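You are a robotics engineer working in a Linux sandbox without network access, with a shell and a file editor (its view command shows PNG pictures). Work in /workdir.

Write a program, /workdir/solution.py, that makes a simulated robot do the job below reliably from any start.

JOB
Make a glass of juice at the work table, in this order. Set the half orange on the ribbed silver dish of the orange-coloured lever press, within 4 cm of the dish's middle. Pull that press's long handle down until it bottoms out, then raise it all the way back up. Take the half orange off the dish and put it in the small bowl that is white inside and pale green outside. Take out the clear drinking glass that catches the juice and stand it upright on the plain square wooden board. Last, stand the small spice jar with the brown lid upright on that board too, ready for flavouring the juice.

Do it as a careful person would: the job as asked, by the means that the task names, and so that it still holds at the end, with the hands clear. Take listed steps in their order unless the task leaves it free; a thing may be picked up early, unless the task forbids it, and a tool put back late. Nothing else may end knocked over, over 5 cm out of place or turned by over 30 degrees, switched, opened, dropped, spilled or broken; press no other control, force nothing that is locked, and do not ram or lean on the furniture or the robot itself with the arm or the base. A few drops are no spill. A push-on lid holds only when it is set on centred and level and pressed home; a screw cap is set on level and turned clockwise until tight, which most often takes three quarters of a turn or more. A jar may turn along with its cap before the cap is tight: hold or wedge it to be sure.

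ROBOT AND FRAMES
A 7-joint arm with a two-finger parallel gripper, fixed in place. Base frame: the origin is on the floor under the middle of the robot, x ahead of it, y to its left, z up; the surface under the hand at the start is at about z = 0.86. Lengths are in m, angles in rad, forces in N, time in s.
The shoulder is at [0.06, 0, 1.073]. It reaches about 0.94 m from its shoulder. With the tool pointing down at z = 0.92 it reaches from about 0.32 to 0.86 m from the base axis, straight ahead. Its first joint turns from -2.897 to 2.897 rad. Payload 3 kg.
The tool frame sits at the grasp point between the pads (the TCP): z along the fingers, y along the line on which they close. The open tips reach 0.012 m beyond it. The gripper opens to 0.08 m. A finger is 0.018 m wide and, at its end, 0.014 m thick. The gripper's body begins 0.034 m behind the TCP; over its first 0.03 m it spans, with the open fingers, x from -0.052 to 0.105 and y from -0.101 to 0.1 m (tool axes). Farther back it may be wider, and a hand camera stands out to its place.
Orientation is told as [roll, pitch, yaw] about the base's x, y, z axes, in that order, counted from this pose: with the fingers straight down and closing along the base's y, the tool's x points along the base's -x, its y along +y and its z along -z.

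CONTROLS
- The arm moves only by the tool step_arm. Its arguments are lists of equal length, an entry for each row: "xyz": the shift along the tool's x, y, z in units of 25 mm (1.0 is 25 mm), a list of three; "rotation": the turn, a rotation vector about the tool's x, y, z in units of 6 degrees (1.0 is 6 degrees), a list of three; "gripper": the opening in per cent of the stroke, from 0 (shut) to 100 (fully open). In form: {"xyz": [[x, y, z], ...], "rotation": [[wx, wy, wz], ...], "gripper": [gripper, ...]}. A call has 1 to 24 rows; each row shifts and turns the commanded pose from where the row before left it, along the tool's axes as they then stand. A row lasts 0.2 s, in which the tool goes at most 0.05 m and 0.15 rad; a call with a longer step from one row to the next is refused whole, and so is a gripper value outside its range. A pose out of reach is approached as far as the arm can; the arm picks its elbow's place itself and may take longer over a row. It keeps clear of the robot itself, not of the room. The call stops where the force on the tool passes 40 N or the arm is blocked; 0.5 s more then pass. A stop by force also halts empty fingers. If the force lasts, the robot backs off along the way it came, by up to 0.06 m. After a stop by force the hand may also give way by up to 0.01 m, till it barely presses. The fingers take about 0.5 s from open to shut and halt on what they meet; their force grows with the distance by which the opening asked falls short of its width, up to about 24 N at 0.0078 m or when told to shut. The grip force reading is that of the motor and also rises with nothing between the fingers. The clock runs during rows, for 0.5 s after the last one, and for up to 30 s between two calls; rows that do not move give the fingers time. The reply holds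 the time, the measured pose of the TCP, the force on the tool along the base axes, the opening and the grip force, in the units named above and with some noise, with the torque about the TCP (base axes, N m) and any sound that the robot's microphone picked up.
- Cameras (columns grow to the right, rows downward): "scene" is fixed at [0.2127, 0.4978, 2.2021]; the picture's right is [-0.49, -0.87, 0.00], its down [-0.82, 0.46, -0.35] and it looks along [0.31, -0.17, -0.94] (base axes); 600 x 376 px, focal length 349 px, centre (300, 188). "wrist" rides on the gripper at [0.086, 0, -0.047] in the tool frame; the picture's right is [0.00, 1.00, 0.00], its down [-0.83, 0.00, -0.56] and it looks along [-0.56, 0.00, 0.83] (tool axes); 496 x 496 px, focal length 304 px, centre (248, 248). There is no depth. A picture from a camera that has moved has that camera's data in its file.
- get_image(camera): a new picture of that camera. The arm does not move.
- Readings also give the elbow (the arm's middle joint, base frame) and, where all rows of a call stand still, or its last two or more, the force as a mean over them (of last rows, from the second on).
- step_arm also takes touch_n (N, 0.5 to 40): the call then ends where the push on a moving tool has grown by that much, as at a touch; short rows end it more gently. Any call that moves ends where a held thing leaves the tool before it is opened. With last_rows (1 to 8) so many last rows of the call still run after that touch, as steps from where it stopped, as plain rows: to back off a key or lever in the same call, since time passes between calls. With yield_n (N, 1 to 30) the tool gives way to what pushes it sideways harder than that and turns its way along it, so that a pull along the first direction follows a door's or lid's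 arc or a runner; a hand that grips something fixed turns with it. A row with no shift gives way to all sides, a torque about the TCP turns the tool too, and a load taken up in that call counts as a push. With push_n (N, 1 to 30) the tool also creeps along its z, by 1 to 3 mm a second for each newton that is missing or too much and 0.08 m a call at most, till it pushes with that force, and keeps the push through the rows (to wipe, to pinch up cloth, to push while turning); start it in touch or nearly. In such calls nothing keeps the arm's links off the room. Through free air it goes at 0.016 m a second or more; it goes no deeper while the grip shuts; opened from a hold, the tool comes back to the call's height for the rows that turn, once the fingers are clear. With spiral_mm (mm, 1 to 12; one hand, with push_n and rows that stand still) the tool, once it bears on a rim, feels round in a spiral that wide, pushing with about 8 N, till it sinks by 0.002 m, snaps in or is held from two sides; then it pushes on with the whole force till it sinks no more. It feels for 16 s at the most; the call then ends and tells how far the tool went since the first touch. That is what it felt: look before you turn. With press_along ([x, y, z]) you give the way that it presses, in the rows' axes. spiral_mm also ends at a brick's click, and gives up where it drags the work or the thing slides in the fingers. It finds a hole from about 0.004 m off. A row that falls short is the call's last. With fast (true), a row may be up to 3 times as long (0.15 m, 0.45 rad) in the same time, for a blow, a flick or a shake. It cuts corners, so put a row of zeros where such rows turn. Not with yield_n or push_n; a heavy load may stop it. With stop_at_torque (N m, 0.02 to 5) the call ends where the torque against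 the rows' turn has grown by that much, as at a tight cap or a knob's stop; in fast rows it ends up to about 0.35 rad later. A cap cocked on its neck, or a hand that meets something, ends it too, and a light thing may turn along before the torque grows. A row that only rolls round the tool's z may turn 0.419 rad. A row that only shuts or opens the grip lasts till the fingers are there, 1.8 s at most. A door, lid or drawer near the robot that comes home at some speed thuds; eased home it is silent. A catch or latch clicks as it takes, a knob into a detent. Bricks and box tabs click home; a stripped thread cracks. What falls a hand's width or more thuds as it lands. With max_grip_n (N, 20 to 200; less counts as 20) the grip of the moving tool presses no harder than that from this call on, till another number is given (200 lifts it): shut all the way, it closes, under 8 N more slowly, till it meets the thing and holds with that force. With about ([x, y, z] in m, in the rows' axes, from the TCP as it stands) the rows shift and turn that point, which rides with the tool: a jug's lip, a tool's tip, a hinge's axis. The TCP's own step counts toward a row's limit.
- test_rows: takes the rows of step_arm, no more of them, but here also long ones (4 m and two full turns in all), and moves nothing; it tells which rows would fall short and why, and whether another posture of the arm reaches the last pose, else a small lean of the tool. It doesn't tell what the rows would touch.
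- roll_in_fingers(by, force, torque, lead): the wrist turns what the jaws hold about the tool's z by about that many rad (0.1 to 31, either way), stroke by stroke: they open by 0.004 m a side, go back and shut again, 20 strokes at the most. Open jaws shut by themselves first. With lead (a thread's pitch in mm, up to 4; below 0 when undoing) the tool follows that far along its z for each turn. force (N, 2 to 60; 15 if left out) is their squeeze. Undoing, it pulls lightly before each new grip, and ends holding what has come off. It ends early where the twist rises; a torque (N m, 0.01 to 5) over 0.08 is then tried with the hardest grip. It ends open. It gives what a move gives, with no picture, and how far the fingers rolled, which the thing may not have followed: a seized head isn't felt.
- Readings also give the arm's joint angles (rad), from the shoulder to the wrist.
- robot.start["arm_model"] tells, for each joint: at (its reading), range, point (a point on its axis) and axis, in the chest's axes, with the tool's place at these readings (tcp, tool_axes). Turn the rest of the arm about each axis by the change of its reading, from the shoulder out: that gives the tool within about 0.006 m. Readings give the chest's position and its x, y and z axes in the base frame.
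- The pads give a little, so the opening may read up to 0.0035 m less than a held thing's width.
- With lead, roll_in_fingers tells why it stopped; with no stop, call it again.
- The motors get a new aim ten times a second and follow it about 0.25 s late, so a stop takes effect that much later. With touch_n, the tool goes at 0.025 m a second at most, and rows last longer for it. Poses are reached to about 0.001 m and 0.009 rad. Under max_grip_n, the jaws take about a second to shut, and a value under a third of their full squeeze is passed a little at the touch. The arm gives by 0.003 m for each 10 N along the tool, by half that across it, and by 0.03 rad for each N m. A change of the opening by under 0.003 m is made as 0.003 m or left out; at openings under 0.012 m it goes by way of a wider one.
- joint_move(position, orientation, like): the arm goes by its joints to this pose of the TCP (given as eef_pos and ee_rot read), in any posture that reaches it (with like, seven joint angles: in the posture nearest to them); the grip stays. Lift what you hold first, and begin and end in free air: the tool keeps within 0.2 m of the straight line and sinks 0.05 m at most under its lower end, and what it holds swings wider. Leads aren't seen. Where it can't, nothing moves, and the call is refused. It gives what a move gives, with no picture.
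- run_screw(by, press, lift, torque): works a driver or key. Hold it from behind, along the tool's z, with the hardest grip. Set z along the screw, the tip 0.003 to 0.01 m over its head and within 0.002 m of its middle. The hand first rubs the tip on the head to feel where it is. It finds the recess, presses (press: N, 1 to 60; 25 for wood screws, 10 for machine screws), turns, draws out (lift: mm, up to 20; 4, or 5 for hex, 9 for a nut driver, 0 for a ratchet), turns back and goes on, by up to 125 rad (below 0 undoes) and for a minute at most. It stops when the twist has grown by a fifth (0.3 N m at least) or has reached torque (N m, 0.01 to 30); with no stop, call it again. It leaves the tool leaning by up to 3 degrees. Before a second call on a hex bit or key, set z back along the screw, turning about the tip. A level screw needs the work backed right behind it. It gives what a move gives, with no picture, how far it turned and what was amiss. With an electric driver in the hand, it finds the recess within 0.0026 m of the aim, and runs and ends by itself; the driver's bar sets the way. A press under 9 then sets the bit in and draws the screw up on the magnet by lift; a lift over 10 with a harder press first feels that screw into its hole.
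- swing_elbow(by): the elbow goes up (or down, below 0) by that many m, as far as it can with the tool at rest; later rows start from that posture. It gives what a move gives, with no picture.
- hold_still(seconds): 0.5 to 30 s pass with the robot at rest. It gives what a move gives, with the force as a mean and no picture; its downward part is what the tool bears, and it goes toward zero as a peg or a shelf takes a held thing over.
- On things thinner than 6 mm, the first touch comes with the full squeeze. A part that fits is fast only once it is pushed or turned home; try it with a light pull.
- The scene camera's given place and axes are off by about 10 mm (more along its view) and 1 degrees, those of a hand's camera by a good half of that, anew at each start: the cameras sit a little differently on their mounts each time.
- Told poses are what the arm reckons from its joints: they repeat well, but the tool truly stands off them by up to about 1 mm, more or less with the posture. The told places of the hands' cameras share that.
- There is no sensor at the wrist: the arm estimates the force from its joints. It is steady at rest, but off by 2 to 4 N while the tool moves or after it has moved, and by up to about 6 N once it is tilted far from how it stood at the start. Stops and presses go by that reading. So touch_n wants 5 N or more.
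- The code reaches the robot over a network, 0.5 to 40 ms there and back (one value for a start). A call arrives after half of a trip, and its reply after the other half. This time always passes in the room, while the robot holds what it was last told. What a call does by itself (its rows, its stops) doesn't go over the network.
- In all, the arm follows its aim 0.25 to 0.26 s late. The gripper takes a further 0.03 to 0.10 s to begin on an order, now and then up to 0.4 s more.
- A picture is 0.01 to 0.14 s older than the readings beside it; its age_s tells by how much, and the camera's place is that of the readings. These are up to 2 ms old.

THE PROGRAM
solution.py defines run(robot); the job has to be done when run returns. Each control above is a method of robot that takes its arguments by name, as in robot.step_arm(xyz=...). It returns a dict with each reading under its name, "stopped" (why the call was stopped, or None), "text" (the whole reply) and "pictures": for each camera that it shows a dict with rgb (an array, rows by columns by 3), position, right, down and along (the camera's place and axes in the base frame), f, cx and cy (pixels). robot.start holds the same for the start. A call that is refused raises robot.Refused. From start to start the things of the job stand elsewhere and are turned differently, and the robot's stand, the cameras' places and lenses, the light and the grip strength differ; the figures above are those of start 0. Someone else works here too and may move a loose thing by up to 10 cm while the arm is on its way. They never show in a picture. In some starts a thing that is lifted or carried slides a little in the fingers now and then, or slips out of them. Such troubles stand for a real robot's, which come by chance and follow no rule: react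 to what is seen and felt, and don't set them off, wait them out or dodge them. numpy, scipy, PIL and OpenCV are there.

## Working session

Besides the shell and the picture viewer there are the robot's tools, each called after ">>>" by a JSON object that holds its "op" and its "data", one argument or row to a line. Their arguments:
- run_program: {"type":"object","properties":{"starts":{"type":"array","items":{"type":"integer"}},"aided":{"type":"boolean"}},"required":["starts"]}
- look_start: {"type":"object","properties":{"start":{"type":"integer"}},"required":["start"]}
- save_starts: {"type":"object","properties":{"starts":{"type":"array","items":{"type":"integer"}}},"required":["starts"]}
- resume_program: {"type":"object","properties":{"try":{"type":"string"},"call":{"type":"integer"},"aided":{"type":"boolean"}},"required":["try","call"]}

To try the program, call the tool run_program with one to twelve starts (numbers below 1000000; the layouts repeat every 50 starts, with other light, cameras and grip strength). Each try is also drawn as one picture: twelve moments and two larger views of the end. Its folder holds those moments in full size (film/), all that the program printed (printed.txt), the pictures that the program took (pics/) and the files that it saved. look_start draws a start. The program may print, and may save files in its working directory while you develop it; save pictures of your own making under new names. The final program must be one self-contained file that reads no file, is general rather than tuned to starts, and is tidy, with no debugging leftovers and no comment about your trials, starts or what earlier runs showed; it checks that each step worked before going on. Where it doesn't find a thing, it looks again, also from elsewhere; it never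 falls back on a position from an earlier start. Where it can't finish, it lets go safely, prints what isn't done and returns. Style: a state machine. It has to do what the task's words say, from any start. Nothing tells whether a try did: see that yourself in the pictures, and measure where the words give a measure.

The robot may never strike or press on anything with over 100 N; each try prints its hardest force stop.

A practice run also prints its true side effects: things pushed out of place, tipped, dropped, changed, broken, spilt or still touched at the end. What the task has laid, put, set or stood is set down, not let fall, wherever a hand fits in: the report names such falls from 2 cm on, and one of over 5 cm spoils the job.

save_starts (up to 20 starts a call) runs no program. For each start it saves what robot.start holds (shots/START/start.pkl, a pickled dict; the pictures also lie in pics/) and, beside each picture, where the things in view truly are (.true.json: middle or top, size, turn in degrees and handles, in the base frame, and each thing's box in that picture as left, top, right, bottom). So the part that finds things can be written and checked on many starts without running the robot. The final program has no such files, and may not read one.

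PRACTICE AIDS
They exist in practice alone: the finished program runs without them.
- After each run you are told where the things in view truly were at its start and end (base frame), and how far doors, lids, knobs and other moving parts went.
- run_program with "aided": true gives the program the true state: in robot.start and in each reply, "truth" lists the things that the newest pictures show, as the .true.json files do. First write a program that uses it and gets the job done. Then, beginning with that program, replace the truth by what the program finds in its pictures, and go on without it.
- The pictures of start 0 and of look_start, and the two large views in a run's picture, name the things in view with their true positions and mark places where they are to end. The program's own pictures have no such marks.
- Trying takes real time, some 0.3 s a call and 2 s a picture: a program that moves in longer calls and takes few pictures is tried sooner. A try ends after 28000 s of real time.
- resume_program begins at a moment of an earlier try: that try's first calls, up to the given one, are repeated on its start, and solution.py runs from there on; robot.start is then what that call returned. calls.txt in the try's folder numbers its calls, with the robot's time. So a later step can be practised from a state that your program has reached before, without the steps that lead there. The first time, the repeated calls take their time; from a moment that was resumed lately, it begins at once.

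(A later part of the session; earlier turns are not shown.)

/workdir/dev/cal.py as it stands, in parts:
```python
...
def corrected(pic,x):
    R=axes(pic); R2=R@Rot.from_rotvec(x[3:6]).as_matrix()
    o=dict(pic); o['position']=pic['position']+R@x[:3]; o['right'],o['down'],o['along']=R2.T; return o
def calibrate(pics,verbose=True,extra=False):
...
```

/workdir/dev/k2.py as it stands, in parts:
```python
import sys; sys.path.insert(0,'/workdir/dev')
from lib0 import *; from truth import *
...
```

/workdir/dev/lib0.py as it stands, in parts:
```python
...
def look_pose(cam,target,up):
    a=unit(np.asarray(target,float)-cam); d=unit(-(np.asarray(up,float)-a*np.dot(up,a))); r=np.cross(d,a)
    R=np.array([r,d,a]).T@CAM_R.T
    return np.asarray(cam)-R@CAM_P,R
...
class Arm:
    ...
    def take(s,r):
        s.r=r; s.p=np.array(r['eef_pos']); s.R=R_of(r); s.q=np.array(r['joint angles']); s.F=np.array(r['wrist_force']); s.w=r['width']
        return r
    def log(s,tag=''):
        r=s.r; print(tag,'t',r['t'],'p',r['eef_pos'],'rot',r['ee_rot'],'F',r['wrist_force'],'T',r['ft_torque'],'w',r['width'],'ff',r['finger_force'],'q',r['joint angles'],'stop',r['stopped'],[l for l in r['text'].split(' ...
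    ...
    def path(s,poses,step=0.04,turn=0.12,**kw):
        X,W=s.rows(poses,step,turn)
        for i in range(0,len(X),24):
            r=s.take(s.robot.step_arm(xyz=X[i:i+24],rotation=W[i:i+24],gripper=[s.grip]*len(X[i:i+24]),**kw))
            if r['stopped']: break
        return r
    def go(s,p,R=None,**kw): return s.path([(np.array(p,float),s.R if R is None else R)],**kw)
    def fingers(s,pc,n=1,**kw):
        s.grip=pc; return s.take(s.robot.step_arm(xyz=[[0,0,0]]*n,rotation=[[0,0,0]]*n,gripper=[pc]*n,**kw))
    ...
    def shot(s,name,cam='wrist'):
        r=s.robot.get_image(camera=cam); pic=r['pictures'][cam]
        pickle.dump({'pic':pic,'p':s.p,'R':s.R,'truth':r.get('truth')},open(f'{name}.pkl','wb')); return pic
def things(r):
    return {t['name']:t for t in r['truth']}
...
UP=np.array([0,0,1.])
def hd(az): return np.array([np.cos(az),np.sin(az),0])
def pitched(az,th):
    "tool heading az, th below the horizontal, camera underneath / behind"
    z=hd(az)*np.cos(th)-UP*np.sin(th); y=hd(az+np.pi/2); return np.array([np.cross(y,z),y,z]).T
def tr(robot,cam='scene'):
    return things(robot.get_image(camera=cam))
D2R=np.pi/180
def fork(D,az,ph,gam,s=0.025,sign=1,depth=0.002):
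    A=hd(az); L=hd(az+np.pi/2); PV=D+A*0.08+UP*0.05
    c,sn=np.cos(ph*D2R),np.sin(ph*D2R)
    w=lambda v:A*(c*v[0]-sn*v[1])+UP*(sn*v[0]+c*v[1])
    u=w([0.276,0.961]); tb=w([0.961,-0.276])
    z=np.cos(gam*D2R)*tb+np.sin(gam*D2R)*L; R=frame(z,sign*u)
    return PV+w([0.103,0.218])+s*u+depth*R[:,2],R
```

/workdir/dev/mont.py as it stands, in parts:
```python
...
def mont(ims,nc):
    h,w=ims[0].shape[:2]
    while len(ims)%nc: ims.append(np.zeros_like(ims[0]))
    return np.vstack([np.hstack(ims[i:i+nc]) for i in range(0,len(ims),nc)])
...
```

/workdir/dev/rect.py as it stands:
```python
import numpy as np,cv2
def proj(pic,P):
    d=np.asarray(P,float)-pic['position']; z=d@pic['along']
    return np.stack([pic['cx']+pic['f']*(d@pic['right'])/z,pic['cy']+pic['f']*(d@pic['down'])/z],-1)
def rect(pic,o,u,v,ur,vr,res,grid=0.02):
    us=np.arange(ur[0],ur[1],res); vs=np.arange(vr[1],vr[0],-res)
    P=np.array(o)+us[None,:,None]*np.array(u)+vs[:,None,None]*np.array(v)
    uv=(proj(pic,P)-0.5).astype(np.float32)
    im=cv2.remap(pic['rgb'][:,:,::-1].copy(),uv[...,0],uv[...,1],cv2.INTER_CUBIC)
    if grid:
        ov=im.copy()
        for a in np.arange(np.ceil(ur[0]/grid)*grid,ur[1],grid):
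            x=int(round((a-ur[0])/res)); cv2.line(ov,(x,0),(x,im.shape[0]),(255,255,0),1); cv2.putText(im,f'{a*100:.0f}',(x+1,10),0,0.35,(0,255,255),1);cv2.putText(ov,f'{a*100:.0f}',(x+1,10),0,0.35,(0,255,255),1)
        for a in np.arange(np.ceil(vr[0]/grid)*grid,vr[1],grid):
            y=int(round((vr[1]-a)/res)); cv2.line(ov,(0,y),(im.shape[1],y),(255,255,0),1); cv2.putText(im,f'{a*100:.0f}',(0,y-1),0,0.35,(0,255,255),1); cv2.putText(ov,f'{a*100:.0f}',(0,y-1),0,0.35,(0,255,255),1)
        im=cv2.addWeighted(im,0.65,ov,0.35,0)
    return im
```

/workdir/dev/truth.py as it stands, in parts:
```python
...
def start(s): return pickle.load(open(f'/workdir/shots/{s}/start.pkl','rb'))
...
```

View /workdir/pics/m.png

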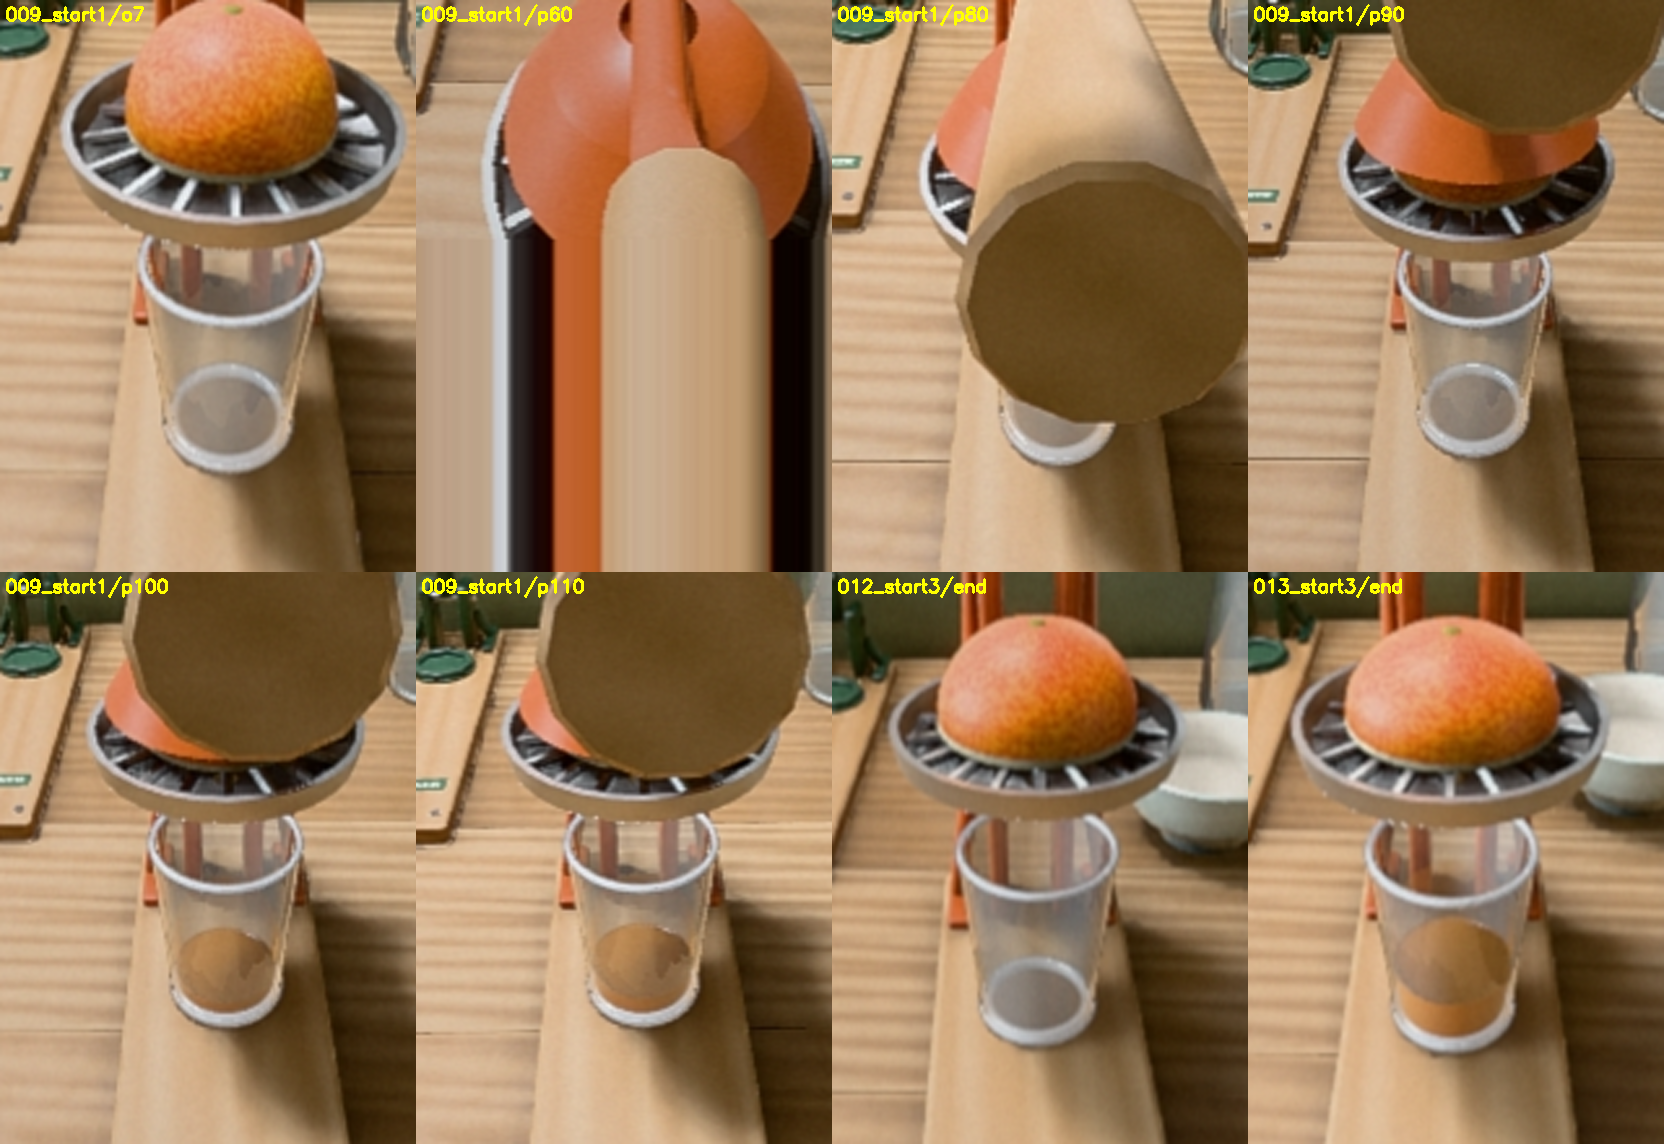

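```bash
cd /workdir; cat > dev/e6.py <<'E'
FT=%FT%
def run(robot):
    a=Arm(robot); a.grip=40
    D=np.array([0.655,0.33,1.029]); az=0; A=hd(az)
    robot.get_image(camera='scene')
    def lev():
        t=things(a.r); return t['citrus press lever']['now'],t.get('orange half',{}).get('foot_top_z')
    pose=lambda ph:fork(D,az,ph,min(90,65+max(ph,0)*0.4))
    y=pose(98)[1][:,1]; sg=-1 if y[2]>0 else 1
    for k in range(24):
        f=a.F@(-sg*a.R[:,1]); d=np.clip((FT-f)*0.00025,-0.002,0.002)
        a.take(robot.step_arm(xyz=[[0,sg*d/0.025/2,0]]*2+[[0,0,0]]*3,rotation=[[0,0,0]]*5,gripper=[40]*5))
        print(a.r['t'],a.p,a.F,a.w,a.r['finger_force'],lev(),a.r['stopped'])
    a.path([pose(x) for x in range(94,-1,-4)]); a.go(*pose(-0.5))
    a.fingers(100); a.go(a.p-a.R[:,2]*0.08)
    a.go(a.p-A*0.15); a.go(D-A*0.15+UP*0.3,pitched(az,70*D2R)); a.go(D-A*0.15+UP*0.12);a.shot('end'); print(things(robot.get_image(camera='wrist'))['orange half'])
E
cat dev/lib0.py dev/e6.py | sed 's/%FT%/18/' > solution.py
```

```text
(no output)
```

>>> {"op": "resume_program", "data": {
  "try": "runs/013_start3",
  "call": 28,
  "aided": true
}}

```text
start 3: the program ran to its end; ended at 95 s after 34 calls; force stops 0; side effects: none; picture: runs/014_start3/film.png
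truly, at the start (base frame, m): orange half middle [0.488, 0.192, 0.878], turned -93.0 degrees; citrus press dish top [0.655, 0.33, 1.029], turned -90.0 degrees; citrus press lever middle [0.776, 0.33, 1.212], turned to -0.0 degrees (shut 0.0, open 106.0); muesli bowl middle [0.852, 0.214, 0.89], turned -18.0 degrees; juice glass middle [0.655, 0.33, 0.924], turned 90.0 degrees; fruit board top [0.43, 0.632, 0.871], turned -177.0 degrees; spice jar middle [0.427, -0.17, 0.903], turned -141.0 degrees
truly, at the end (base frame, m): orange half middle [0.655, 0.33, 1.047], turned -93.0 degrees; citrus press dish top [0.655, 0.33, 1.029], turned -90.0 degrees; citrus press lever middle [0.776, 0.33, 1.212], turned to 0.1 degrees (shut 0.0, open 106.0); muesli bowl middle [0.852, 0.214, 0.89], turned -18.0 degrees; juice glass middle [0.655, 0.33, 0.924], turned 90.0 degrees; fruit board top [0.43, 0.632, 0.871], turned -177.0 degrees; spice jar middle [0.427, -0.17, 0.903], turned -141.0 degrees; citrus press middle [0.6, 0.33, 0.976], turned -90.0 degrees; walnut middle [0.628, 0.546, 0.881], turned 90.0 degrees; walnut middle [0.664, 0.544, 0.877], turned 98.0 degrees; walnut middle [0.633, 0.595, 0.88], turned 91.0 degrees; walnut middle [0.673, 0.59, 0.881], turned 90.0 degrees; nut tray middle [0.65, 0.59, 0.87], turned 90.0 degrees; fruit board middle [0.43, 0.632, 0.866], turned -177.0 degrees; walnut middle [0.628, 0.634, 0.88], turned 90.0 degrees; walnut middle [0.681, 0.629, 0.878], turned 80.0 degrees
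truly, parts that move: citrus press lever turns from 0 (shut) to 106 (open) degrees: -0 at the start, -0 to 96.2 on the way, 0.1 at the end; churn crank turns from 0 (shut) to 360 (open) degrees: -0 at the start, -0 to -0 on the way, -0 at the end; oat flaker crank turns from 0 (shut) to 360 (open) degrees: 0 at the start, 0 to 0 on the way, 0 at the end; nutcracker lever turns from 0 (shut) to 106 (open) degrees: -0 at the start, -0 to -0 on the way, -0 at the end
44.3 [0.4856 0.3325 1.1703] [ 0.2 -0.1  0.2] 0.0324 0.1 (94.4, [1.029, 1.066]) None
45.8 [0.4855 0.3324 1.1679] [ 0.4 -0.4  0.1] 0.0324 0.1 (94.4, [1.029, 1.066]) None
47.4 [0.485  0.3325 1.1663] [2.2 0.1 2.8] 0.0324 1.0 (94.7, [1.029, 1.066]) None
48.9 [0.485  0.3325 1.1657] [ 0.5 -0.6  4.4] 0.0328 2.2 (94.9, [1.028, 1.066]) None
50.4 [0.4846 0.3324 1.1643] [ 2.5 -0.2  5.8] 0.0328 3.1 (95.1, [1.028, 1.066]) None
51.9 [0.4842 0.3324 1.1633] [ 2.5 -0.2  7.7] 0.0331 4.1 (95.3, [1.028, 1.065]) None
53.4 [0.4836 0.3327 1.1621] [ 3.5 -0.3  9.4] 0.0335 4.9 (95.5, [1.028, 1.065]) None
54.9 [0.4833 0.3326 1.161 ] [ 3.  -0.6 11.4] 0.0335 6.0 (95.7, [1.028, 1.065]) None
56.5 [0.4831 0.3326 1.1601] [ 2.3 -0.5 13.3] 0.0339 6.0 (95.9, [1.028, 1.065]) None
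58.0 [0.4828 0.3324 1.1593] [ 2.1 -0.6 16. ] 0.0343 7.1 (96.1, [1.028, 1.065]) None
59.5 [0.4828 0.3324 1.1593] [ 2.1 -0.6 16. ] 0.0343 8.1 (96.1, [1.028, 1.065]) None
61.0 [0.4828 0.3324 1.1593] [ 2.2 -0.7 15.9] 0.0343 7.6 (96.1, [1.028, 1.065]) None
62.5 [0.4827 0.3324 1.159 ] [ 2.4 -0.6 16.9] 0.0343 8.7 (96.1, [1.028, 1.065]) None
64.0 [0.4827 0.3324 1.159 ] [ 2.4 -0.5 16.9] 0.0343 8.5 (96.1, [1.028, 1.065]) None
65.6 [0.4827 0.3324 1.159 ] [ 2.4 -0.5 16.9] 0.0343 8.3 (96.1, [1.028, 1.065]) None
67.1 [0.4827 0.3324 1.159 ] [ 2.4 -0.5 16.9] 0.0343 8.7 (96.1, [1.028, 1.065]) None
68.6 [0.4824 0.3326 1.1585] [ 2.2 -0.9 18.7] 0.0347 8.9 (96.2, [1.028, 1.065]) None
70.1 [0.4823 0.3326 1.1585] [ 2.1 -0.9 18.6] 0.0347 9.6 (96.2, [1.028, 1.065]) None
71.6 [0.4824 0.3326 1.1587] [ 2.8 -0.7 18. ] 0.0343 9.0 (96.2, [1.028, 1.065]) None
73.2 [0.4824 0.3326 1.1587] [ 2.8 -0.6 17.9] 0.0343 8.9 (96.2, [1.028, 1.065]) None
74.7 [0.4824 0.3326 1.1587] [ 2.8 -0.7 17.9] 0.0343 9.4 (96.2, [1.028, 1.065]) None
76.2 [0.4824 0.3326 1.1587] [ 2.8 -0.7 17.9] 0.0343 9.1 (96.2, [1.028, 1.065]) None
77.7 [0.4824 0.3326 1.1587] [ 2.7 -0.7 18. ] 0.0343 9.2 (96.2, [1.028, 1.065]) None
79.2 [0.4824 0.3326 1.1587] [ 2.8 -0.7 18. ] 0.0343 8.8 (96.2, [1.028, 1.065]) None
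{'name': 'orange half', 'centre': [0.655, 0.33, 1.047], 'size': [0.074, 0.074, 0.037], 'yaw': -93.0, 'tilt': 0, 'foot_top_z': [1.029, 1.066]}
```

```bash
cd /workdir; cat runs/014_start3/printed.txt | head -8; cat dev/lib0.py dev/e6.py | sed 's/%FT%/35/' > solution.py
```

```text
44.3 [0.4856 0.3325 1.1703] [ 0.2 -0.1  0.2] 0.0324 0.1 (94.4, [1.029, 1.066]) None
45.8 [0.4855 0.3324 1.1679] [ 0.4 -0.4  0.1] 0.0324 0.1 (94.4, [1.029, 1.066]) None
47.4 [0.485  0.3325 1.1663] [2.2 0.1 2.8] 0.0324 1.0 (94.7, [1.029, 1.066]) None
48.9 [0.485  0.3325 1.1657] [ 0.5 -0.6  4.4] 0.0328 2.2 (94.9, [1.028, 1.066]) None
50.4 [0.4846 0.3324 1.1643] [ 2.5 -0.2  5.8] 0.0328 3.1 (95.1, [1.028, 1.066]) None
51.9 [0.4842 0.3324 1.1633] [ 2.5 -0.2  7.7] 0.0331 4.1 (95.3, [1.028, 1.065]) None
53.4 [0.4836 0.3327 1.1621] [ 3.5 -0.3  9.4] 0.0335 4.9 (95.5, [1.028, 1.065]) None
54.9 [0.4833 0.3326 1.161 ] [ 3.  -0.6 11.4] 0.0335 6.0 (95.7, [1.028, 1.065]) None
```

>>> {"op": "resume_program", "data": {
  "try": "runs/013_start3",
  "call": 28,
  "aided": true
}}

```text
start 3: the program ran to its end; ended at 95 s after 34 calls; force stops 0; side effects: orange half broken; picture: runs/015_start3/film.png
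truly, at the start (base frame, m): orange half middle [0.488, 0.192, 0.878], turned -93.0 degrees; citrus press dish top [0.655, 0.33, 1.029], turned -90.0 degrees; citrus press lever middle [0.776, 0.33, 1.212], turned to -0.0 degrees (shut 0.0, open 106.0); muesli bowl middle [0.852, 0.214, 0.89], turned -18.0 degrees; juice glass middle [0.655, 0.33, 0.924], turned 90.0 degrees; fruit board top [0.43, 0.632, 0.871], turned -177.0 degrees; spice jar middle [0.427, -0.17, 0.903], turned -141.0 degrees
truly, at the end (base frame, m): orange half middle [0.655, 0.33, 1.046], turned -93.0 degrees; citrus press dish top [0.655, 0.33, 1.029], turned -90.0 degrees; citrus press lever middle [0.776, 0.33, 1.212], turned to -0.0 degrees (shut 0.0, open 106.0); muesli bowl middle [0.852, 0.214, 0.89], turned -18.0 degrees; juice glass middle [0.655, 0.33, 0.924], turned 90.0 degrees; fruit board top [0.43, 0.632, 0.871], turned -177.0 degrees; spice jar middle [0.427, -0.17, 0.903], turned -141.0 degrees; citrus press middle [0.6, 0.33, 0.976], turned -90.0 degrees; walnut middle [0.628, 0.546, 0.881], turned 90.0 degrees; walnut middle [0.664, 0.544, 0.877], turned 98.0 degrees; walnut middle [0.633, 0.595, 0.88], turned 91.0 degrees; walnut middle [0.673, 0.59, 0.881], turned 90.0 degrees; nut tray middle [0.65, 0.59, 0.87], turned 90.0 degrees; fruit board middle [0.43, 0.632, 0.866], turned -177.0 degrees; walnut middle [0.628, 0.634, 0.88], turned 90.0 degrees; walnut middle [0.681, 0.629, 0.878], turned 80.0 degrees
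truly, parts that move: citrus press lever turns from 0 (shut) to 106 (open) degrees: -0 at the start, -0 to 99.1 on the way, -0 at the end; churn crank turns from 0 (shut) to 360 (open) degrees: -0 at the start, -0 to -0 on the way, -0 at the end; nutcracker lever turns from 0 (shut) to 106 (open) degrees: -0 at the start, -0 to -0 on the way, -0 at the end; oat flaker crank turns from 0 (shut) to 360 (open) degrees: 0 at the start, 0 to 0 on the way, 0 at the end
44.3 [0.4857 0.3325 1.1702] [ 0.3 -0.2 -0.1] 0.0324 0.1 (94.4, None) None
45.8 [0.4854 0.3324 1.1675] [ 0.8 -0.1 -0.3] 0.0324 0.1 (94.5, None) None
47.3 [0.4851 0.3325 1.1664] [ 0.5 -0.4  2.5] 0.0324 0.9 (94.7, None) None
48.9 [0.4848 0.3325 1.1657] [2.7 0.5 3.8] 0.0328 2.3 (94.9, None) None
50.4 [0.4848 0.3325 1.1642] [ 0.4 -0.8  5.8] 0.0328 2.6 (95.1, None) None
51.9 [0.4842 0.3324 1.1632] [3.1 0.4 7. ] 0.0331 4.2 (95.3, None) None
53.4 [0.4836 0.3328 1.1619] [2.8 0.1 9.1] 0.0335 4.9 (95.5, None) None
54.9 [0.4833 0.3327 1.1608] [ 2.6 -0.5 11.3] 0.0335 6.1 (95.8, None) None
56.5 [0.4829 0.3326 1.1596] [ 2.5 -0.5 14.6] 0.0339 6.8 (96.0, None) None
58.0 [0.4828 0.3324 1.1591] [ 2.  -0.9 16.7] 0.0343 7.5 (96.1, None) None
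59.5 [0.4827 0.3327 1.1582] [ 1.8 -0.5 19.7] 0.0347 9.9 (96.2, None) None
61.0 [0.4821 0.3326 1.1574] [ 1.6 -0.4 22.7] 0.0351 12.1 (96.3, None) None
62.5 [0.4815 0.3327 1.1556] [ 1.5 -0.2 25.7] 0.0355 11.7 (96.7, None) None
64.0 [0.481  0.3327 1.1543] [ 0.5 -0.5 26.7] 0.0359 12.4 (97.0, None) None
65.5 [0.4807 0.3325 1.1525] [-0.4 -0.8 27.9] 0.0359 13.5 (97.4, None) None
67.1 [0.4803 0.3327 1.1515] [-0.2 -0.7 28.7] 0.0359 13.8 (97.6, None) None
68.6 [0.4799 0.3326 1.1504] [ 0.1 -0.9 29.7] 0.0363 13.9 (97.9, None) None
70.1 [0.4795 0.3327 1.1491] [ 0.1 -1.  30.6] 0.0363 14.9 (98.1, None) None
71.6 [0.479  0.3326 1.1481] [-0.5 -0.7 31.7] 0.0363 15.2 (98.4, None) None
73.1 [0.4789 0.3328 1.1472] [-0.4 -0.9 32.2] 0.0363 15.2 (98.5, None) None
74.7 [0.4787 0.3326 1.1465] [-0.2 -0.8 32.4] 0.0363 15.6 (98.7, None) None
76.2 [0.4785 0.3326 1.1461] [ 0.  -0.9 32.9] 0.0367 15.9 (98.8, None) None
77.7 [0.4784 0.3329 1.1458] [ 0.1 -0.9 33.2] 0.0367 16.8 (98.8, None) None
79.2 [0.4781 0.3328 1.145 ] [-0.4 -1.3 34.3] 0.0367 16.7 (99.1, None) None
{'name': 'orange half', 'centre': [0.655, 0.33, 1.046], 'size': [0.074, 0.074, 0.037], 'yaw': -93.0, 'tilt': 0, 'foot_top_z': [1.027, 1.064]}
```

```bash
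cd /workdir; cat > dev/gl.py <<'E'
import sys; sys.path.insert(0,'/workdir/dev')
import pickle
from rect import *; from mont import mont
o=[]
for f in sys.argv[1:]:
    d=pickle.load(open('runs/'+f+'.pkl','rb')); pic=d['pic']; D=[t for t in d['truth'] if t['name']=='juice glass'][0]['centre'][:2]; c=proj(pic,[*D,0.93])
    im=cv2.getRectSubPix(pic['rgb'][:,:,::-1].copy(),(130,220),(float(c[0]),float(c[1])+30))[::-1,::-1]
    im=cv2.resize(im,None,fx=2.6,fy=2.6,interpolation=cv2.INTER_CUBIC); cv2.putText(im,f,(5,20),0,0.6,(0,255,255),2); o.append(im)
cv2.imwrite('pics/m.png',mont(o,min(5,len(o))))
E
cat dev/lib0.py dev/e6.py | sed 's/%FT%/28/' > solution.py
```

```text
(no output)
```

>>> {"op": "resume_program", "data": {
  "try": "runs/013_start3",
  "call": 28,
  "aided": true
}}

```text
start 3: the program ran to its end; ended at 96 s after 34 calls; force stops 0; side effects: none; picture: runs/016_start3/film.png
truly, at the start (base frame, m): orange half middle [0.488, 0.192, 0.878], turned -93.0 degrees; citrus press dish top [0.655, 0.33, 1.029], turned -90.0 degrees; citrus press lever middle [0.776, 0.33, 1.212], turned to -0.0 degrees (shut 0.0, open 106.0); muesli bowl middle [0.852, 0.214, 0.89], turned -18.0 degrees; juice glass middle [0.655, 0.33, 0.924], turned 90.0 degrees; fruit board top [0.43, 0.632, 0.871], turned -177.0 degrees; spice jar middle [0.427, -0.17, 0.903], turned -141.0 degrees
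truly, at the end (base frame, m): orange half middle [0.655, 0.33, 1.047], turned -93.0 degrees; citrus press dish top [0.655, 0.33, 1.029], turned -90.0 degrees; citrus press lever middle [0.776, 0.33, 1.213], turned to 0.2 degrees (shut 0.0, open 106.0); muesli bowl middle [0.852, 0.214, 0.89], turned -18.0 degrees; juice glass middle [0.655, 0.33, 0.924], turned 90.0 degrees; fruit board top [0.43, 0.632, 0.871], turned -177.0 degrees; spice jar middle [0.427, -0.17, 0.903], turned -141.0 degrees; citrus press middle [0.6, 0.33, 0.976], turned -90.0 degrees; walnut middle [0.628, 0.546, 0.881], turned 90.0 degrees; walnut middle [0.664, 0.544, 0.877], turned 98.0 degrees; walnut middle [0.633, 0.595, 0.88], turned 91.0 degrees; walnut middle [0.673, 0.59, 0.881], turned 90.0 degrees; nut tray middle [0.65, 0.59, 0.87], turned 90.0 degrees; fruit board middle [0.43, 0.632, 0.866], turned -177.0 degrees; walnut middle [0.628, 0.634, 0.88], turned 90.0 degrees; walnut middle [0.681, 0.629, 0.878], turned 80.0 degrees
truly, parts that move: citrus press lever turns from 0 (shut) to 106 (open) degrees: -0 at the start, -0 to 97.4 on the way, 0.2 at the end; churn crank turns from 0 (shut) to 360 (open) degrees: -0 at the start, -0 to -0 on the way, -0 at the end; nutcracker lever turns from 0 (shut) to 106 (open) degrees: -0 at the start, -0 to -0 on the way, -0 at the end; oat flaker crank turns from 0 (shut) to 360 (open) degrees: 0 at the start, 0 to 0 on the way, 0 at the end
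44.3 [0.4856 0.3325 1.1703] [ 0.2 -0.1  0.2] 0.0324 0.1 (94.4, None) None
45.8 [0.4855 0.3324 1.1679] [ 0.4 -0.4  0.1] 0.0324 0.1 (94.4, None) None
47.4 [0.485  0.3325 1.1663] [2.2 0.1 2.8] 0.0324 1.0 (94.7, None) None
48.9 [0.485  0.3325 1.1657] [ 0.5 -0.6  4.4] 0.0328 2.2 (94.9, None) None
50.4 [0.4846 0.3324 1.1643] [ 2.5 -0.2  5.8] 0.0328 3.1 (95.1, None) None
51.9 [0.4842 0.3324 1.1633] [ 2.5 -0.2  7.7] 0.0331 4.1 (95.3, None) None
53.4 [0.4836 0.3327 1.1621] [ 3.5 -0.3  9.4] 0.0335 4.9 (95.5, None) None
54.9 [0.4833 0.3326 1.161 ] [ 3.  -0.6 11.4] 0.0335 6.0 (95.7, None) None
56.5 [0.483  0.3326 1.1599] [ 2.5 -0.6 13.9] 0.0339 6.3 (95.9, None) None
58.0 [0.4828 0.3324 1.1591] [ 2.8 -0.8 16.7] 0.0343 8.0 (96.1, None) None
59.5 [0.4825 0.3325 1.1583] [ 2.5 -0.4 19.8] 0.0347 9.9 (96.2, None) None
61.0 [0.4821 0.3325 1.1575] [ 2.7 -0.5 22.5] 0.0351 12.0 (96.3, None) None
62.5 [0.4818 0.3326 1.1566] [ 2.1 -0.8 24.7] 0.0355 11.5 (96.5, None) None
64.0 [0.4817 0.3326 1.1562] [ 2.2 -0.7 25. ] 0.0355 12.0 (96.6, None) None
65.6 [0.4813 0.3328 1.1549] [ 0.8 -0.9 25.6] 0.0355 12.6 (96.9, None) None
67.1 [0.4813 0.3328 1.1549] [ 0.9 -0.8 25.6] 0.0355 12.4 (96.9, None) None
68.6 [0.4811 0.3327 1.1544] [ 0.8 -1.2 26.2] 0.0355 12.6 (97.0, None) None
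70.1 [0.4809 0.3327 1.1539] [ 0.9 -1.1 26.7] 0.0355 12.8 (97.1, None) None
71.6 [0.4809 0.3327 1.1539] [ 0.9 -1.2 26.7] 0.0355 12.6 (97.1, None) None
73.2 [0.4807 0.3328 1.1535] [ 1.  -1.1 27. ] 0.0359 13.4 (97.2, None) None
74.7 [0.4807 0.3328 1.1534] [ 1.  -1.1 27. ] 0.0359 13.0 (97.2, None) None
76.2 [0.4806 0.3328 1.1531] [ 1.  -1.1 27.1] 0.0359 12.8 (97.3, None) None
77.7 [0.4805 0.3327 1.1527] [ 1.  -1.1 27.4] 0.0359 13.0 (97.3, None) None
79.2 [0.4804 0.3327 1.1525] [ 1.2 -1.1 27.6] 0.0359 13.9 (97.4, None) None
{'name': 'orange half', 'centre': [0.655, 0.33, 1.047], 'size': [0.074, 0.074, 0.037], 'yaw': -93.0, 'tilt': 0, 'foot_top_z': [1.028, 1.065]}
```

```bash
cd /workdir; python3 dev/gl.py 012_start3/end 014_start3/end 016_start3/end 015_start3/end 013_start3/end
```

```text
(no output)
```

View /workdir/pics/m.png

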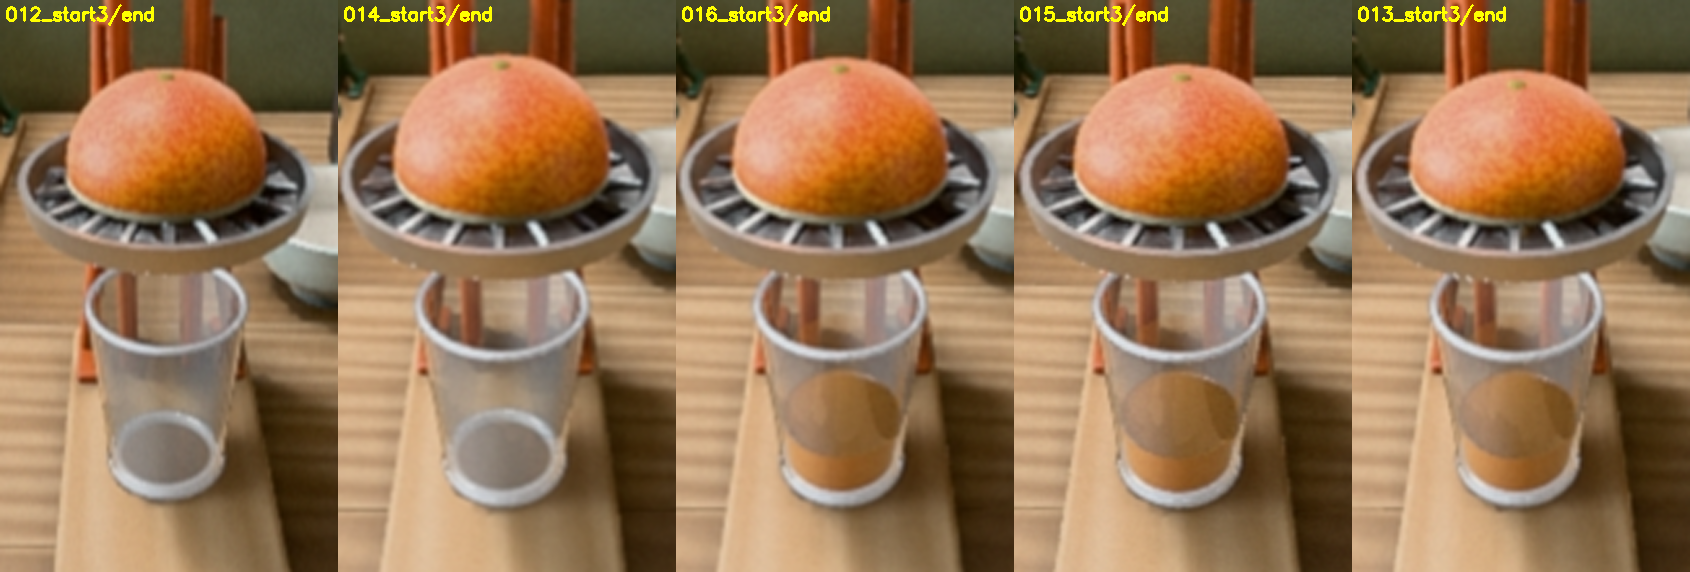

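```bash
cd /workdir; cat > dev/e7.py <<'E'
def run(robot):
    a=Arm(robot); a.grip=40
    D=np.array([0.655,0.33,1.029]); az=0; A=hd(az); L=hd(np.pi/2)
    robot.get_image(camera='scene')
    def lev():
        t=things(a.r); return t['citrus press lever']['now'],t.get('orange half',{}).get('foot_top_z')
    pose=lambda ph:fork(D,az,ph,min(90,65+max(ph,0)*0.4))
    y=pose(98)[1][:,1]; sg=-1 if y[2]>0 else 1
    for i,FT in enumerate((19,21,22.5,24,25.5)):
        for k in range(30):
            f=a.F@(-sg*a.R[:,1]); 
            if f>FT-0.3: break
            d=np.clip((FT-f)*0.0004,0.0012,0.003)
            a.take(robot.step_arm(xyz=[[0,sg*d/0.025,0]],rotation=[[0,0,0]],gripper=[40]))
        a.take(robot.hold_still(seconds=1.0))
        print(FT,a.r['t'],a.p,a.F,a.w,a.r['finger_force'],lev(),a.r['stopped'])
        p,R=pose(94); a.go(p,R); a.fingers(70); a.go(p-L*0.07)
        a.go(*look_pose(D-A*0.22-L*0.2+UP*0.06,D-UP*0.05,[0,0,1])); a.shot(f'j{i}')
        a.go(p-L*0.07,R); a.go(p,R); a.fingers(40)
    for k in range(30):
        f=a.F@(-sg*a.R[:,1])
        if f>30.5: break
        d=np.clip((31-f)*0.0004,0.0012,0.003)
        a.take(robot.step_arm(xyz=[[0,sg*d/0.025,0]],rotation=[[0,0,0]],gripper=[40])); print(a.r['t'],a.p,a.F,a.w,a.r['finger_force'],lev(),a.r['stopped'])
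    a.go(p,R)
E
cat dev/lib0.py dev/e7.py > solution.py
```

```text
(no output)
```

>>> {"op": "resume_program", "data": {
  "try": "runs/013_start3",
  "call": 28,
  "aided": true
}}

```text
start 3: the program ran to its end; ended at 153 s after 108 calls; force stops 0; side effects: none; picture: runs/017_start3/film.png
truly, at the start (base frame, m): orange half middle [0.488, 0.192, 0.878], turned -93.0 degrees; citrus press dish top [0.655, 0.33, 1.029], turned -90.0 degrees; citrus press lever middle [0.776, 0.33, 1.212], turned to -0.0 degrees (shut 0.0, open 106.0); muesli bowl middle [0.852, 0.214, 0.89], turned -18.0 degrees; juice glass middle [0.655, 0.33, 0.924], turned 90.0 degrees; fruit board top [0.43, 0.632, 0.871], turned -177.0 degrees; spice jar middle [0.427, -0.17, 0.903], turned -141.0 degrees
truly, at the end (base frame, m): citrus press dish top [0.655, 0.33, 1.029], turned -90.0 degrees; citrus press lever middle [0.597, 0.33, 1.105], turned to 96.8 degrees (shut 0.0, open 106.0); muesli bowl middle [0.852, 0.214, 0.89], turned -18.0 degrees; fruit board top [0.43, 0.632, 0.871], turned -177.0 degrees; spice jar middle [0.427, -0.17, 0.903], turned -141.0 degrees; citrus press middle [0.6, 0.33, 0.976], turned -90.0 degrees; walnut middle [0.628, 0.546, 0.881], turned 90.0 degrees; walnut middle [0.664, 0.544, 0.877], turned 98.0 degrees; walnut middle [0.633, 0.595, 0.88], turned 91.0 degrees; walnut middle [0.673, 0.59, 0.881], turned 90.0 degrees; fruit board middle [0.43, 0.632, 0.866], turned -177.0 degrees; nut tray middle [0.65, 0.59, 0.87], turned 90.0 degrees; walnut middle [0.628, 0.634, 0.88], turned 90.0 degrees
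truly, parts that move: citrus press lever turns from 0 (shut) to 106 (open) degrees: -0 at the start, -0 to 98.2 on the way, 96.8 at the end; oat flaker crank turns from 0 (shut) to 360 (open) degrees: 0 at the start, 0 to 0 on the way, 0 at the end
19 50.8 [0.4822 0.3326 1.1584] [ 1.8  0.3 19.4] 0.0347 9.5 (96.2, None) None
21 70.0 [0.4823 0.3313 1.158 ] [ 1.8 -2.5 20.8] 0.0343 10.9 (96.3, [1.028, 1.065]) None
22.5 89.1 [0.4823 0.3326 1.1577] [ 2.4  0.1 22.6] 0.0347 11.0 (96.3, [1.028, 1.065]) None
24 109.8 [0.4817 0.3327 1.1567] [ 2.1  0.7 24.9] 0.0355 12.3 (96.5, [1.028, 1.065]) None
25.5 130.3 [0.4813 0.3322 1.1557] [ 1.4  0.3 25.7] 0.0355 12.6 (96.8, [1.027, 1.064]) None
142.3 [0.485  0.3327 1.1692] [0.9 0.2 0.9] 0.0316 0.0 (94.8, [1.029, 1.066]) None
143.0 [0.4842 0.3323 1.1664] [2.  0.8 2.1] 0.0316 1.2 (94.8, [1.029, 1.066]) None
143.7 [0.4835 0.3323 1.1644] [0.3 0.1 5.2] 0.032 1.8 (95.2, [1.028, 1.065]) None
144.4 [0.4829 0.3322 1.1624] [-0.3 -0.5  7.7] 0.0324 3.0 (95.6, [1.028, 1.065]) None
145.2 [0.4824 0.3324 1.1606] [ 0.4  0.  10.7] 0.0328 4.8 (96.0, [1.028, 1.065]) None
145.9 [0.4819 0.3324 1.1591] [ 0.  -0.2 14.3] 0.0331 6.2 (96.3, [1.028, 1.065]) None
146.6 [0.4813 0.3323 1.1579] [ 1.1  0.  18. ] 0.0339 9.1 (96.5, [1.028, 1.065]) None
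147.3 [0.4811 0.3326 1.1567] [ 3.5  1.1 21.9] 0.0343 11.0 (96.6, [1.027, 1.065]) None
148.6 [0.4806 0.3324 1.1553] [ 2.6 -0.1 25.3] 0.0351 12.7 (96.9, [1.027, 1.064]) None
149.3 [0.4803 0.3326 1.1538] [ 3.1  0.2 27.1] 0.0351 13.9 (97.2, [1.027, 1.064]) None
150.0 [0.4798 0.3325 1.1527] [ 2.8  0.1 27.6] 0.0355 13.7 (97.5, [1.027, 1.064]) None
150.7 [0.4794 0.3326 1.1516] [ 3.1  0.4 28.5] 0.0355 14.9 (97.7, [1.027, 1.064]) None
151.4 [0.479  0.3326 1.1503] [ 2.7 -0.6 30. ] 0.0355 14.4 (98.0, [1.027, 1.064]) None
152.1 [0.4788 0.3325 1.1492] [ 2.9 -0.5 30.6] 0.0355 15.3 (98.2, [1.026, 1.063]) None
```

```bash
cd /workdir; python3 dev/gl.py 017_start3/j{0,1,2,3,4}
```

```text
(no output)
```

View /workdir/pics/m.png

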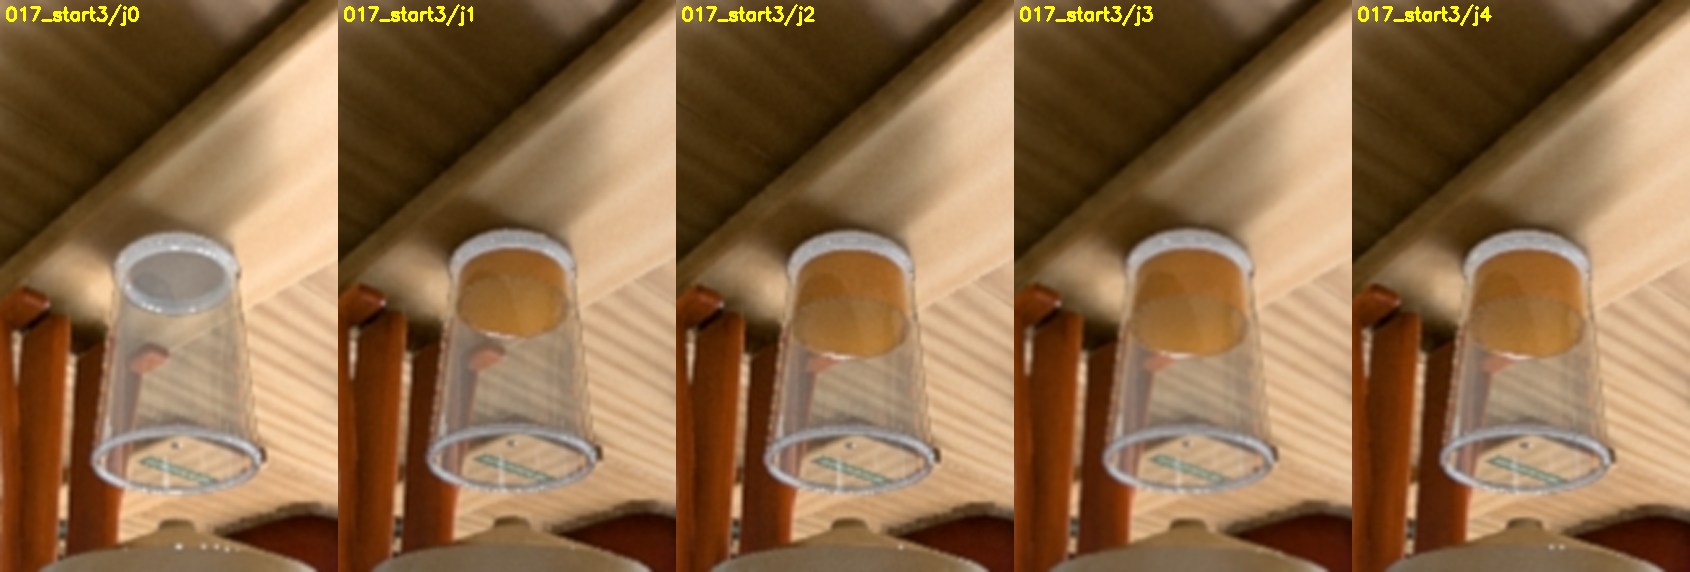

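```bash
cd /workdir; cat > dev/e8.py <<'E'
def run(robot):
    a=Arm(robot)
    T=things(robot.start); B=np.array(T['muesli bowl']['centre']); J=np.array(T['spice jar']['centre'])
    a.go([0.45,0.0,1.25],pitched(0,70*D2R)); a.shot('a')
    for n,X in (('b',B),('j',J)):
        T=tr(robot); X=np.array(T['muesli bowl' if n=='b' else 'spice jar']['centre'])
        for i,(d,h) in enumerate(((0.05,0.22),(0.14,0.12),(0.15,0.04))):
            p,R=look_pose(X-hd(0)*d+UP*h,X+UP*(0.0 if i<2 else -0.03),[1,0,0] if False else [-1,0,-1]); a.go(p+UP*0.08,R); a.go(p,R,touch_n=10); a.take(robot.hold_still(seconds=0.5)); a.log(); a.shot(f'{n}{i}')
        a.go(a.p+UP*0.15)
E
cat dev/lib0.py dev/e8.py > solution.py
```

```text
(no output)
```

>>> {"op": "run_program", "data": {
  "starts": [31],
  "aided": true
}}

```text
start 31: the program ran to its end; ended at 43 s after 30 calls; force stops 0; side effects: none; picture: runs/018_start31/film.png
truly, at the start (base frame, m): orange half middle [0.315, 0.095, 0.878], turned 27.0 degrees; citrus press dish top [0.605, 0.28, 1.029], turned -90.0 degrees; citrus press lever middle [0.726, 0.28, 1.212], turned to -0.0 degrees (shut 0.0, open 106.0); muesli bowl middle [0.656, 0.086, 0.89], turned 169.0 degrees; juice glass middle [0.605, 0.28, 0.924], turned 90.0 degrees; fruit board top [0.405, 0.469, 0.871], turned -84.0 degrees; spice jar middle [0.523, -0.083, 0.903], turned 99.0 degrees
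truly, at the end (base frame, m): orange half middle [0.315, 0.095, 0.878], turned 27.0 degrees; citrus press dish top [0.605, 0.28, 1.029], turned -90.0 degrees; citrus press lever middle [0.726, 0.28, 1.212], turned to -0.0 degrees (shut 0.0, open 106.0); muesli bowl middle [0.739, 0.043, 0.89], turned 169.0 degrees; juice glass middle [0.605, 0.28, 0.924], turned 90.0 degrees; fruit board top [0.405, 0.469, 0.871], turned -84.0 degrees; spice jar middle [0.523, -0.083, 0.903], turned 99.0 degrees; lid middle [0.523, -0.083, 0.942], turned 99.0 degrees; oat flaker crank middle [0.769, -0.06, 1.026], turned to 0.0 degrees (shut 0.0, open 360.0); citrus press middle [0.55, 0.28, 0.976], turned -90.0 degrees
truly, parts that move: citrus press lever turns from 0 (shut) to 106 (open) degrees: -0 at the start, -0 to -0 on the way, -0 at the end; oat flaker crank turns from 0 (shut) to 360 (open) degrees: 0 at the start, 0 to 0 on the way, 0 at the end; churn crank turns from 0 (shut) to 360 (open) degrees: -0 at the start, -0 to -0 on the way, -0 at the end; churn paddle turns from 0 (shut) to 360 (open) degrees: -0 at the start, -0 to -0 on the way, -0 at the end
 t 8.9 p [0.6683, 0.0865, 1.0358] rot [0.005, 0.373, 0.0] F [-0.3, 0.6, 1.2] T [-0.24, 0.12, 0.22] w 0.08 ff 0.1 q [0.438, 0.508, -0.408, 1.443, 0.215, 1.606, 0.009] stop None ['mean force: [-0.37, 0.72, 1.06]']
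 t 15.4 p [0.612, 0.0852, 0.9887] rot [0.001, -0.265, 0.002] F [-0.3, -1.0, -0.4] T [-0.22, -0.06, 0.26] w 0.08 ff 0.1 q [0.571, 0.042, -0.414, 2.339, -0.049, 0.503, 0.197] stop None ['mean force: [-0.37, -1.03, -0.41]']
 t 21.2 p [0.6043, 0.0858, 0.9342] rot [0.0, -0.544, -0.001] F [0.4, -0.7, 0.1] T [-0.08, 0.09, 0.31] w 0.08 ff 0.1 q [0.56, 0.159, -0.503, 2.498, -0.674, -0.051, 0.768] stop None ['mean force: [0.49, -0.66, 0.06]']
 t 29.5 p [0.5362, -0.0835, 1.0474] rot [-0.003, 0.373, 0.002] F [-0.5, 0.6, 1.3] T [-0.23, -0.05, 0.25] w 0.08 ff 0.0 q [0.489, 0.068, -0.651, 2.018, -0.024, 1.438, -0.162] stop None ['mean force: [-0.65, 0.53, 1.47]']
 t 36.1 p [0.4779, -0.0835, 1.0006] rot [0.002, -0.268, 0.005] F [0.3, -1.4, -0.6] T [-0.08, 0.0, 0.2] w 0.08 ff 0.2 q [0.389, -0.45, -0.653, 2.733, -0.394, 0.541, 0.061] stop None ['mean force: [0.2, -1.36, -0.62]']
 t 41.9 p [0.4713, -0.0825, 0.947] rot [0.002, -0.541, 0.002] F [-0.8, -2.4, -0.1] T [0.07, 0.16, 0.6] w 0.08 ff 0.1 q [0.305, -0.253, -0.703, 2.929, -0.527, -0.105, 0.112] stop None ['mean force: [-0.78, -2.45, -0.13]']
```

```bash
cd /workdir; python3 - <<'E'
import sys; sys.path.insert(0,'/workdir/dev')
import pickle,glob
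from rect import *; from cal import *; from truth import *; from mont import mont
d=sorted(glob.glob('runs/*_start31'))[-1]
LL=lambda n:pickle.load(open(f'{d}/{n}.pkl','rb'))
N=['a','b0','b1','b2','j0','j1','j2']
x=calibrate([LL(n)['pic'] for n in N]+[start(31)['pictures']['wrist']])
o=[]
for n in N[1:]:
    e=LL(n); X=np.array([t for t in e['truth'] if t['name']==('muesli bowl' if n[0]=='b' else 'spice jar')][0]['centre']); X[2]=0
    pic=corrected(e['pic'],x)
    if n[1]=='0': o.append(rect(pic,X+[0,0,0.921 if n[0]=='b' else 0.946],[0,-1,0],[1,0,0],(-0.07,0.07),(-0.07,0.07),0.00025,0.01)[:560,:560])
    else: o.append(rect(pic,X,[0,-1,0],[0,0,1],(-0.07,0.07),(0.83,0.97),0.00025,0.01)[:560,:560])
cv2.imwrite('pics/m.png',mont(o,3))
E
```

```text
matches 1373 436 rms 0.572 t mm [13.7  -1.34 -1.75] r deg [-0.07  0.16  0.52] [] sd [24.87  0.51  0.26  0.59  0.63  0.7 ]
```

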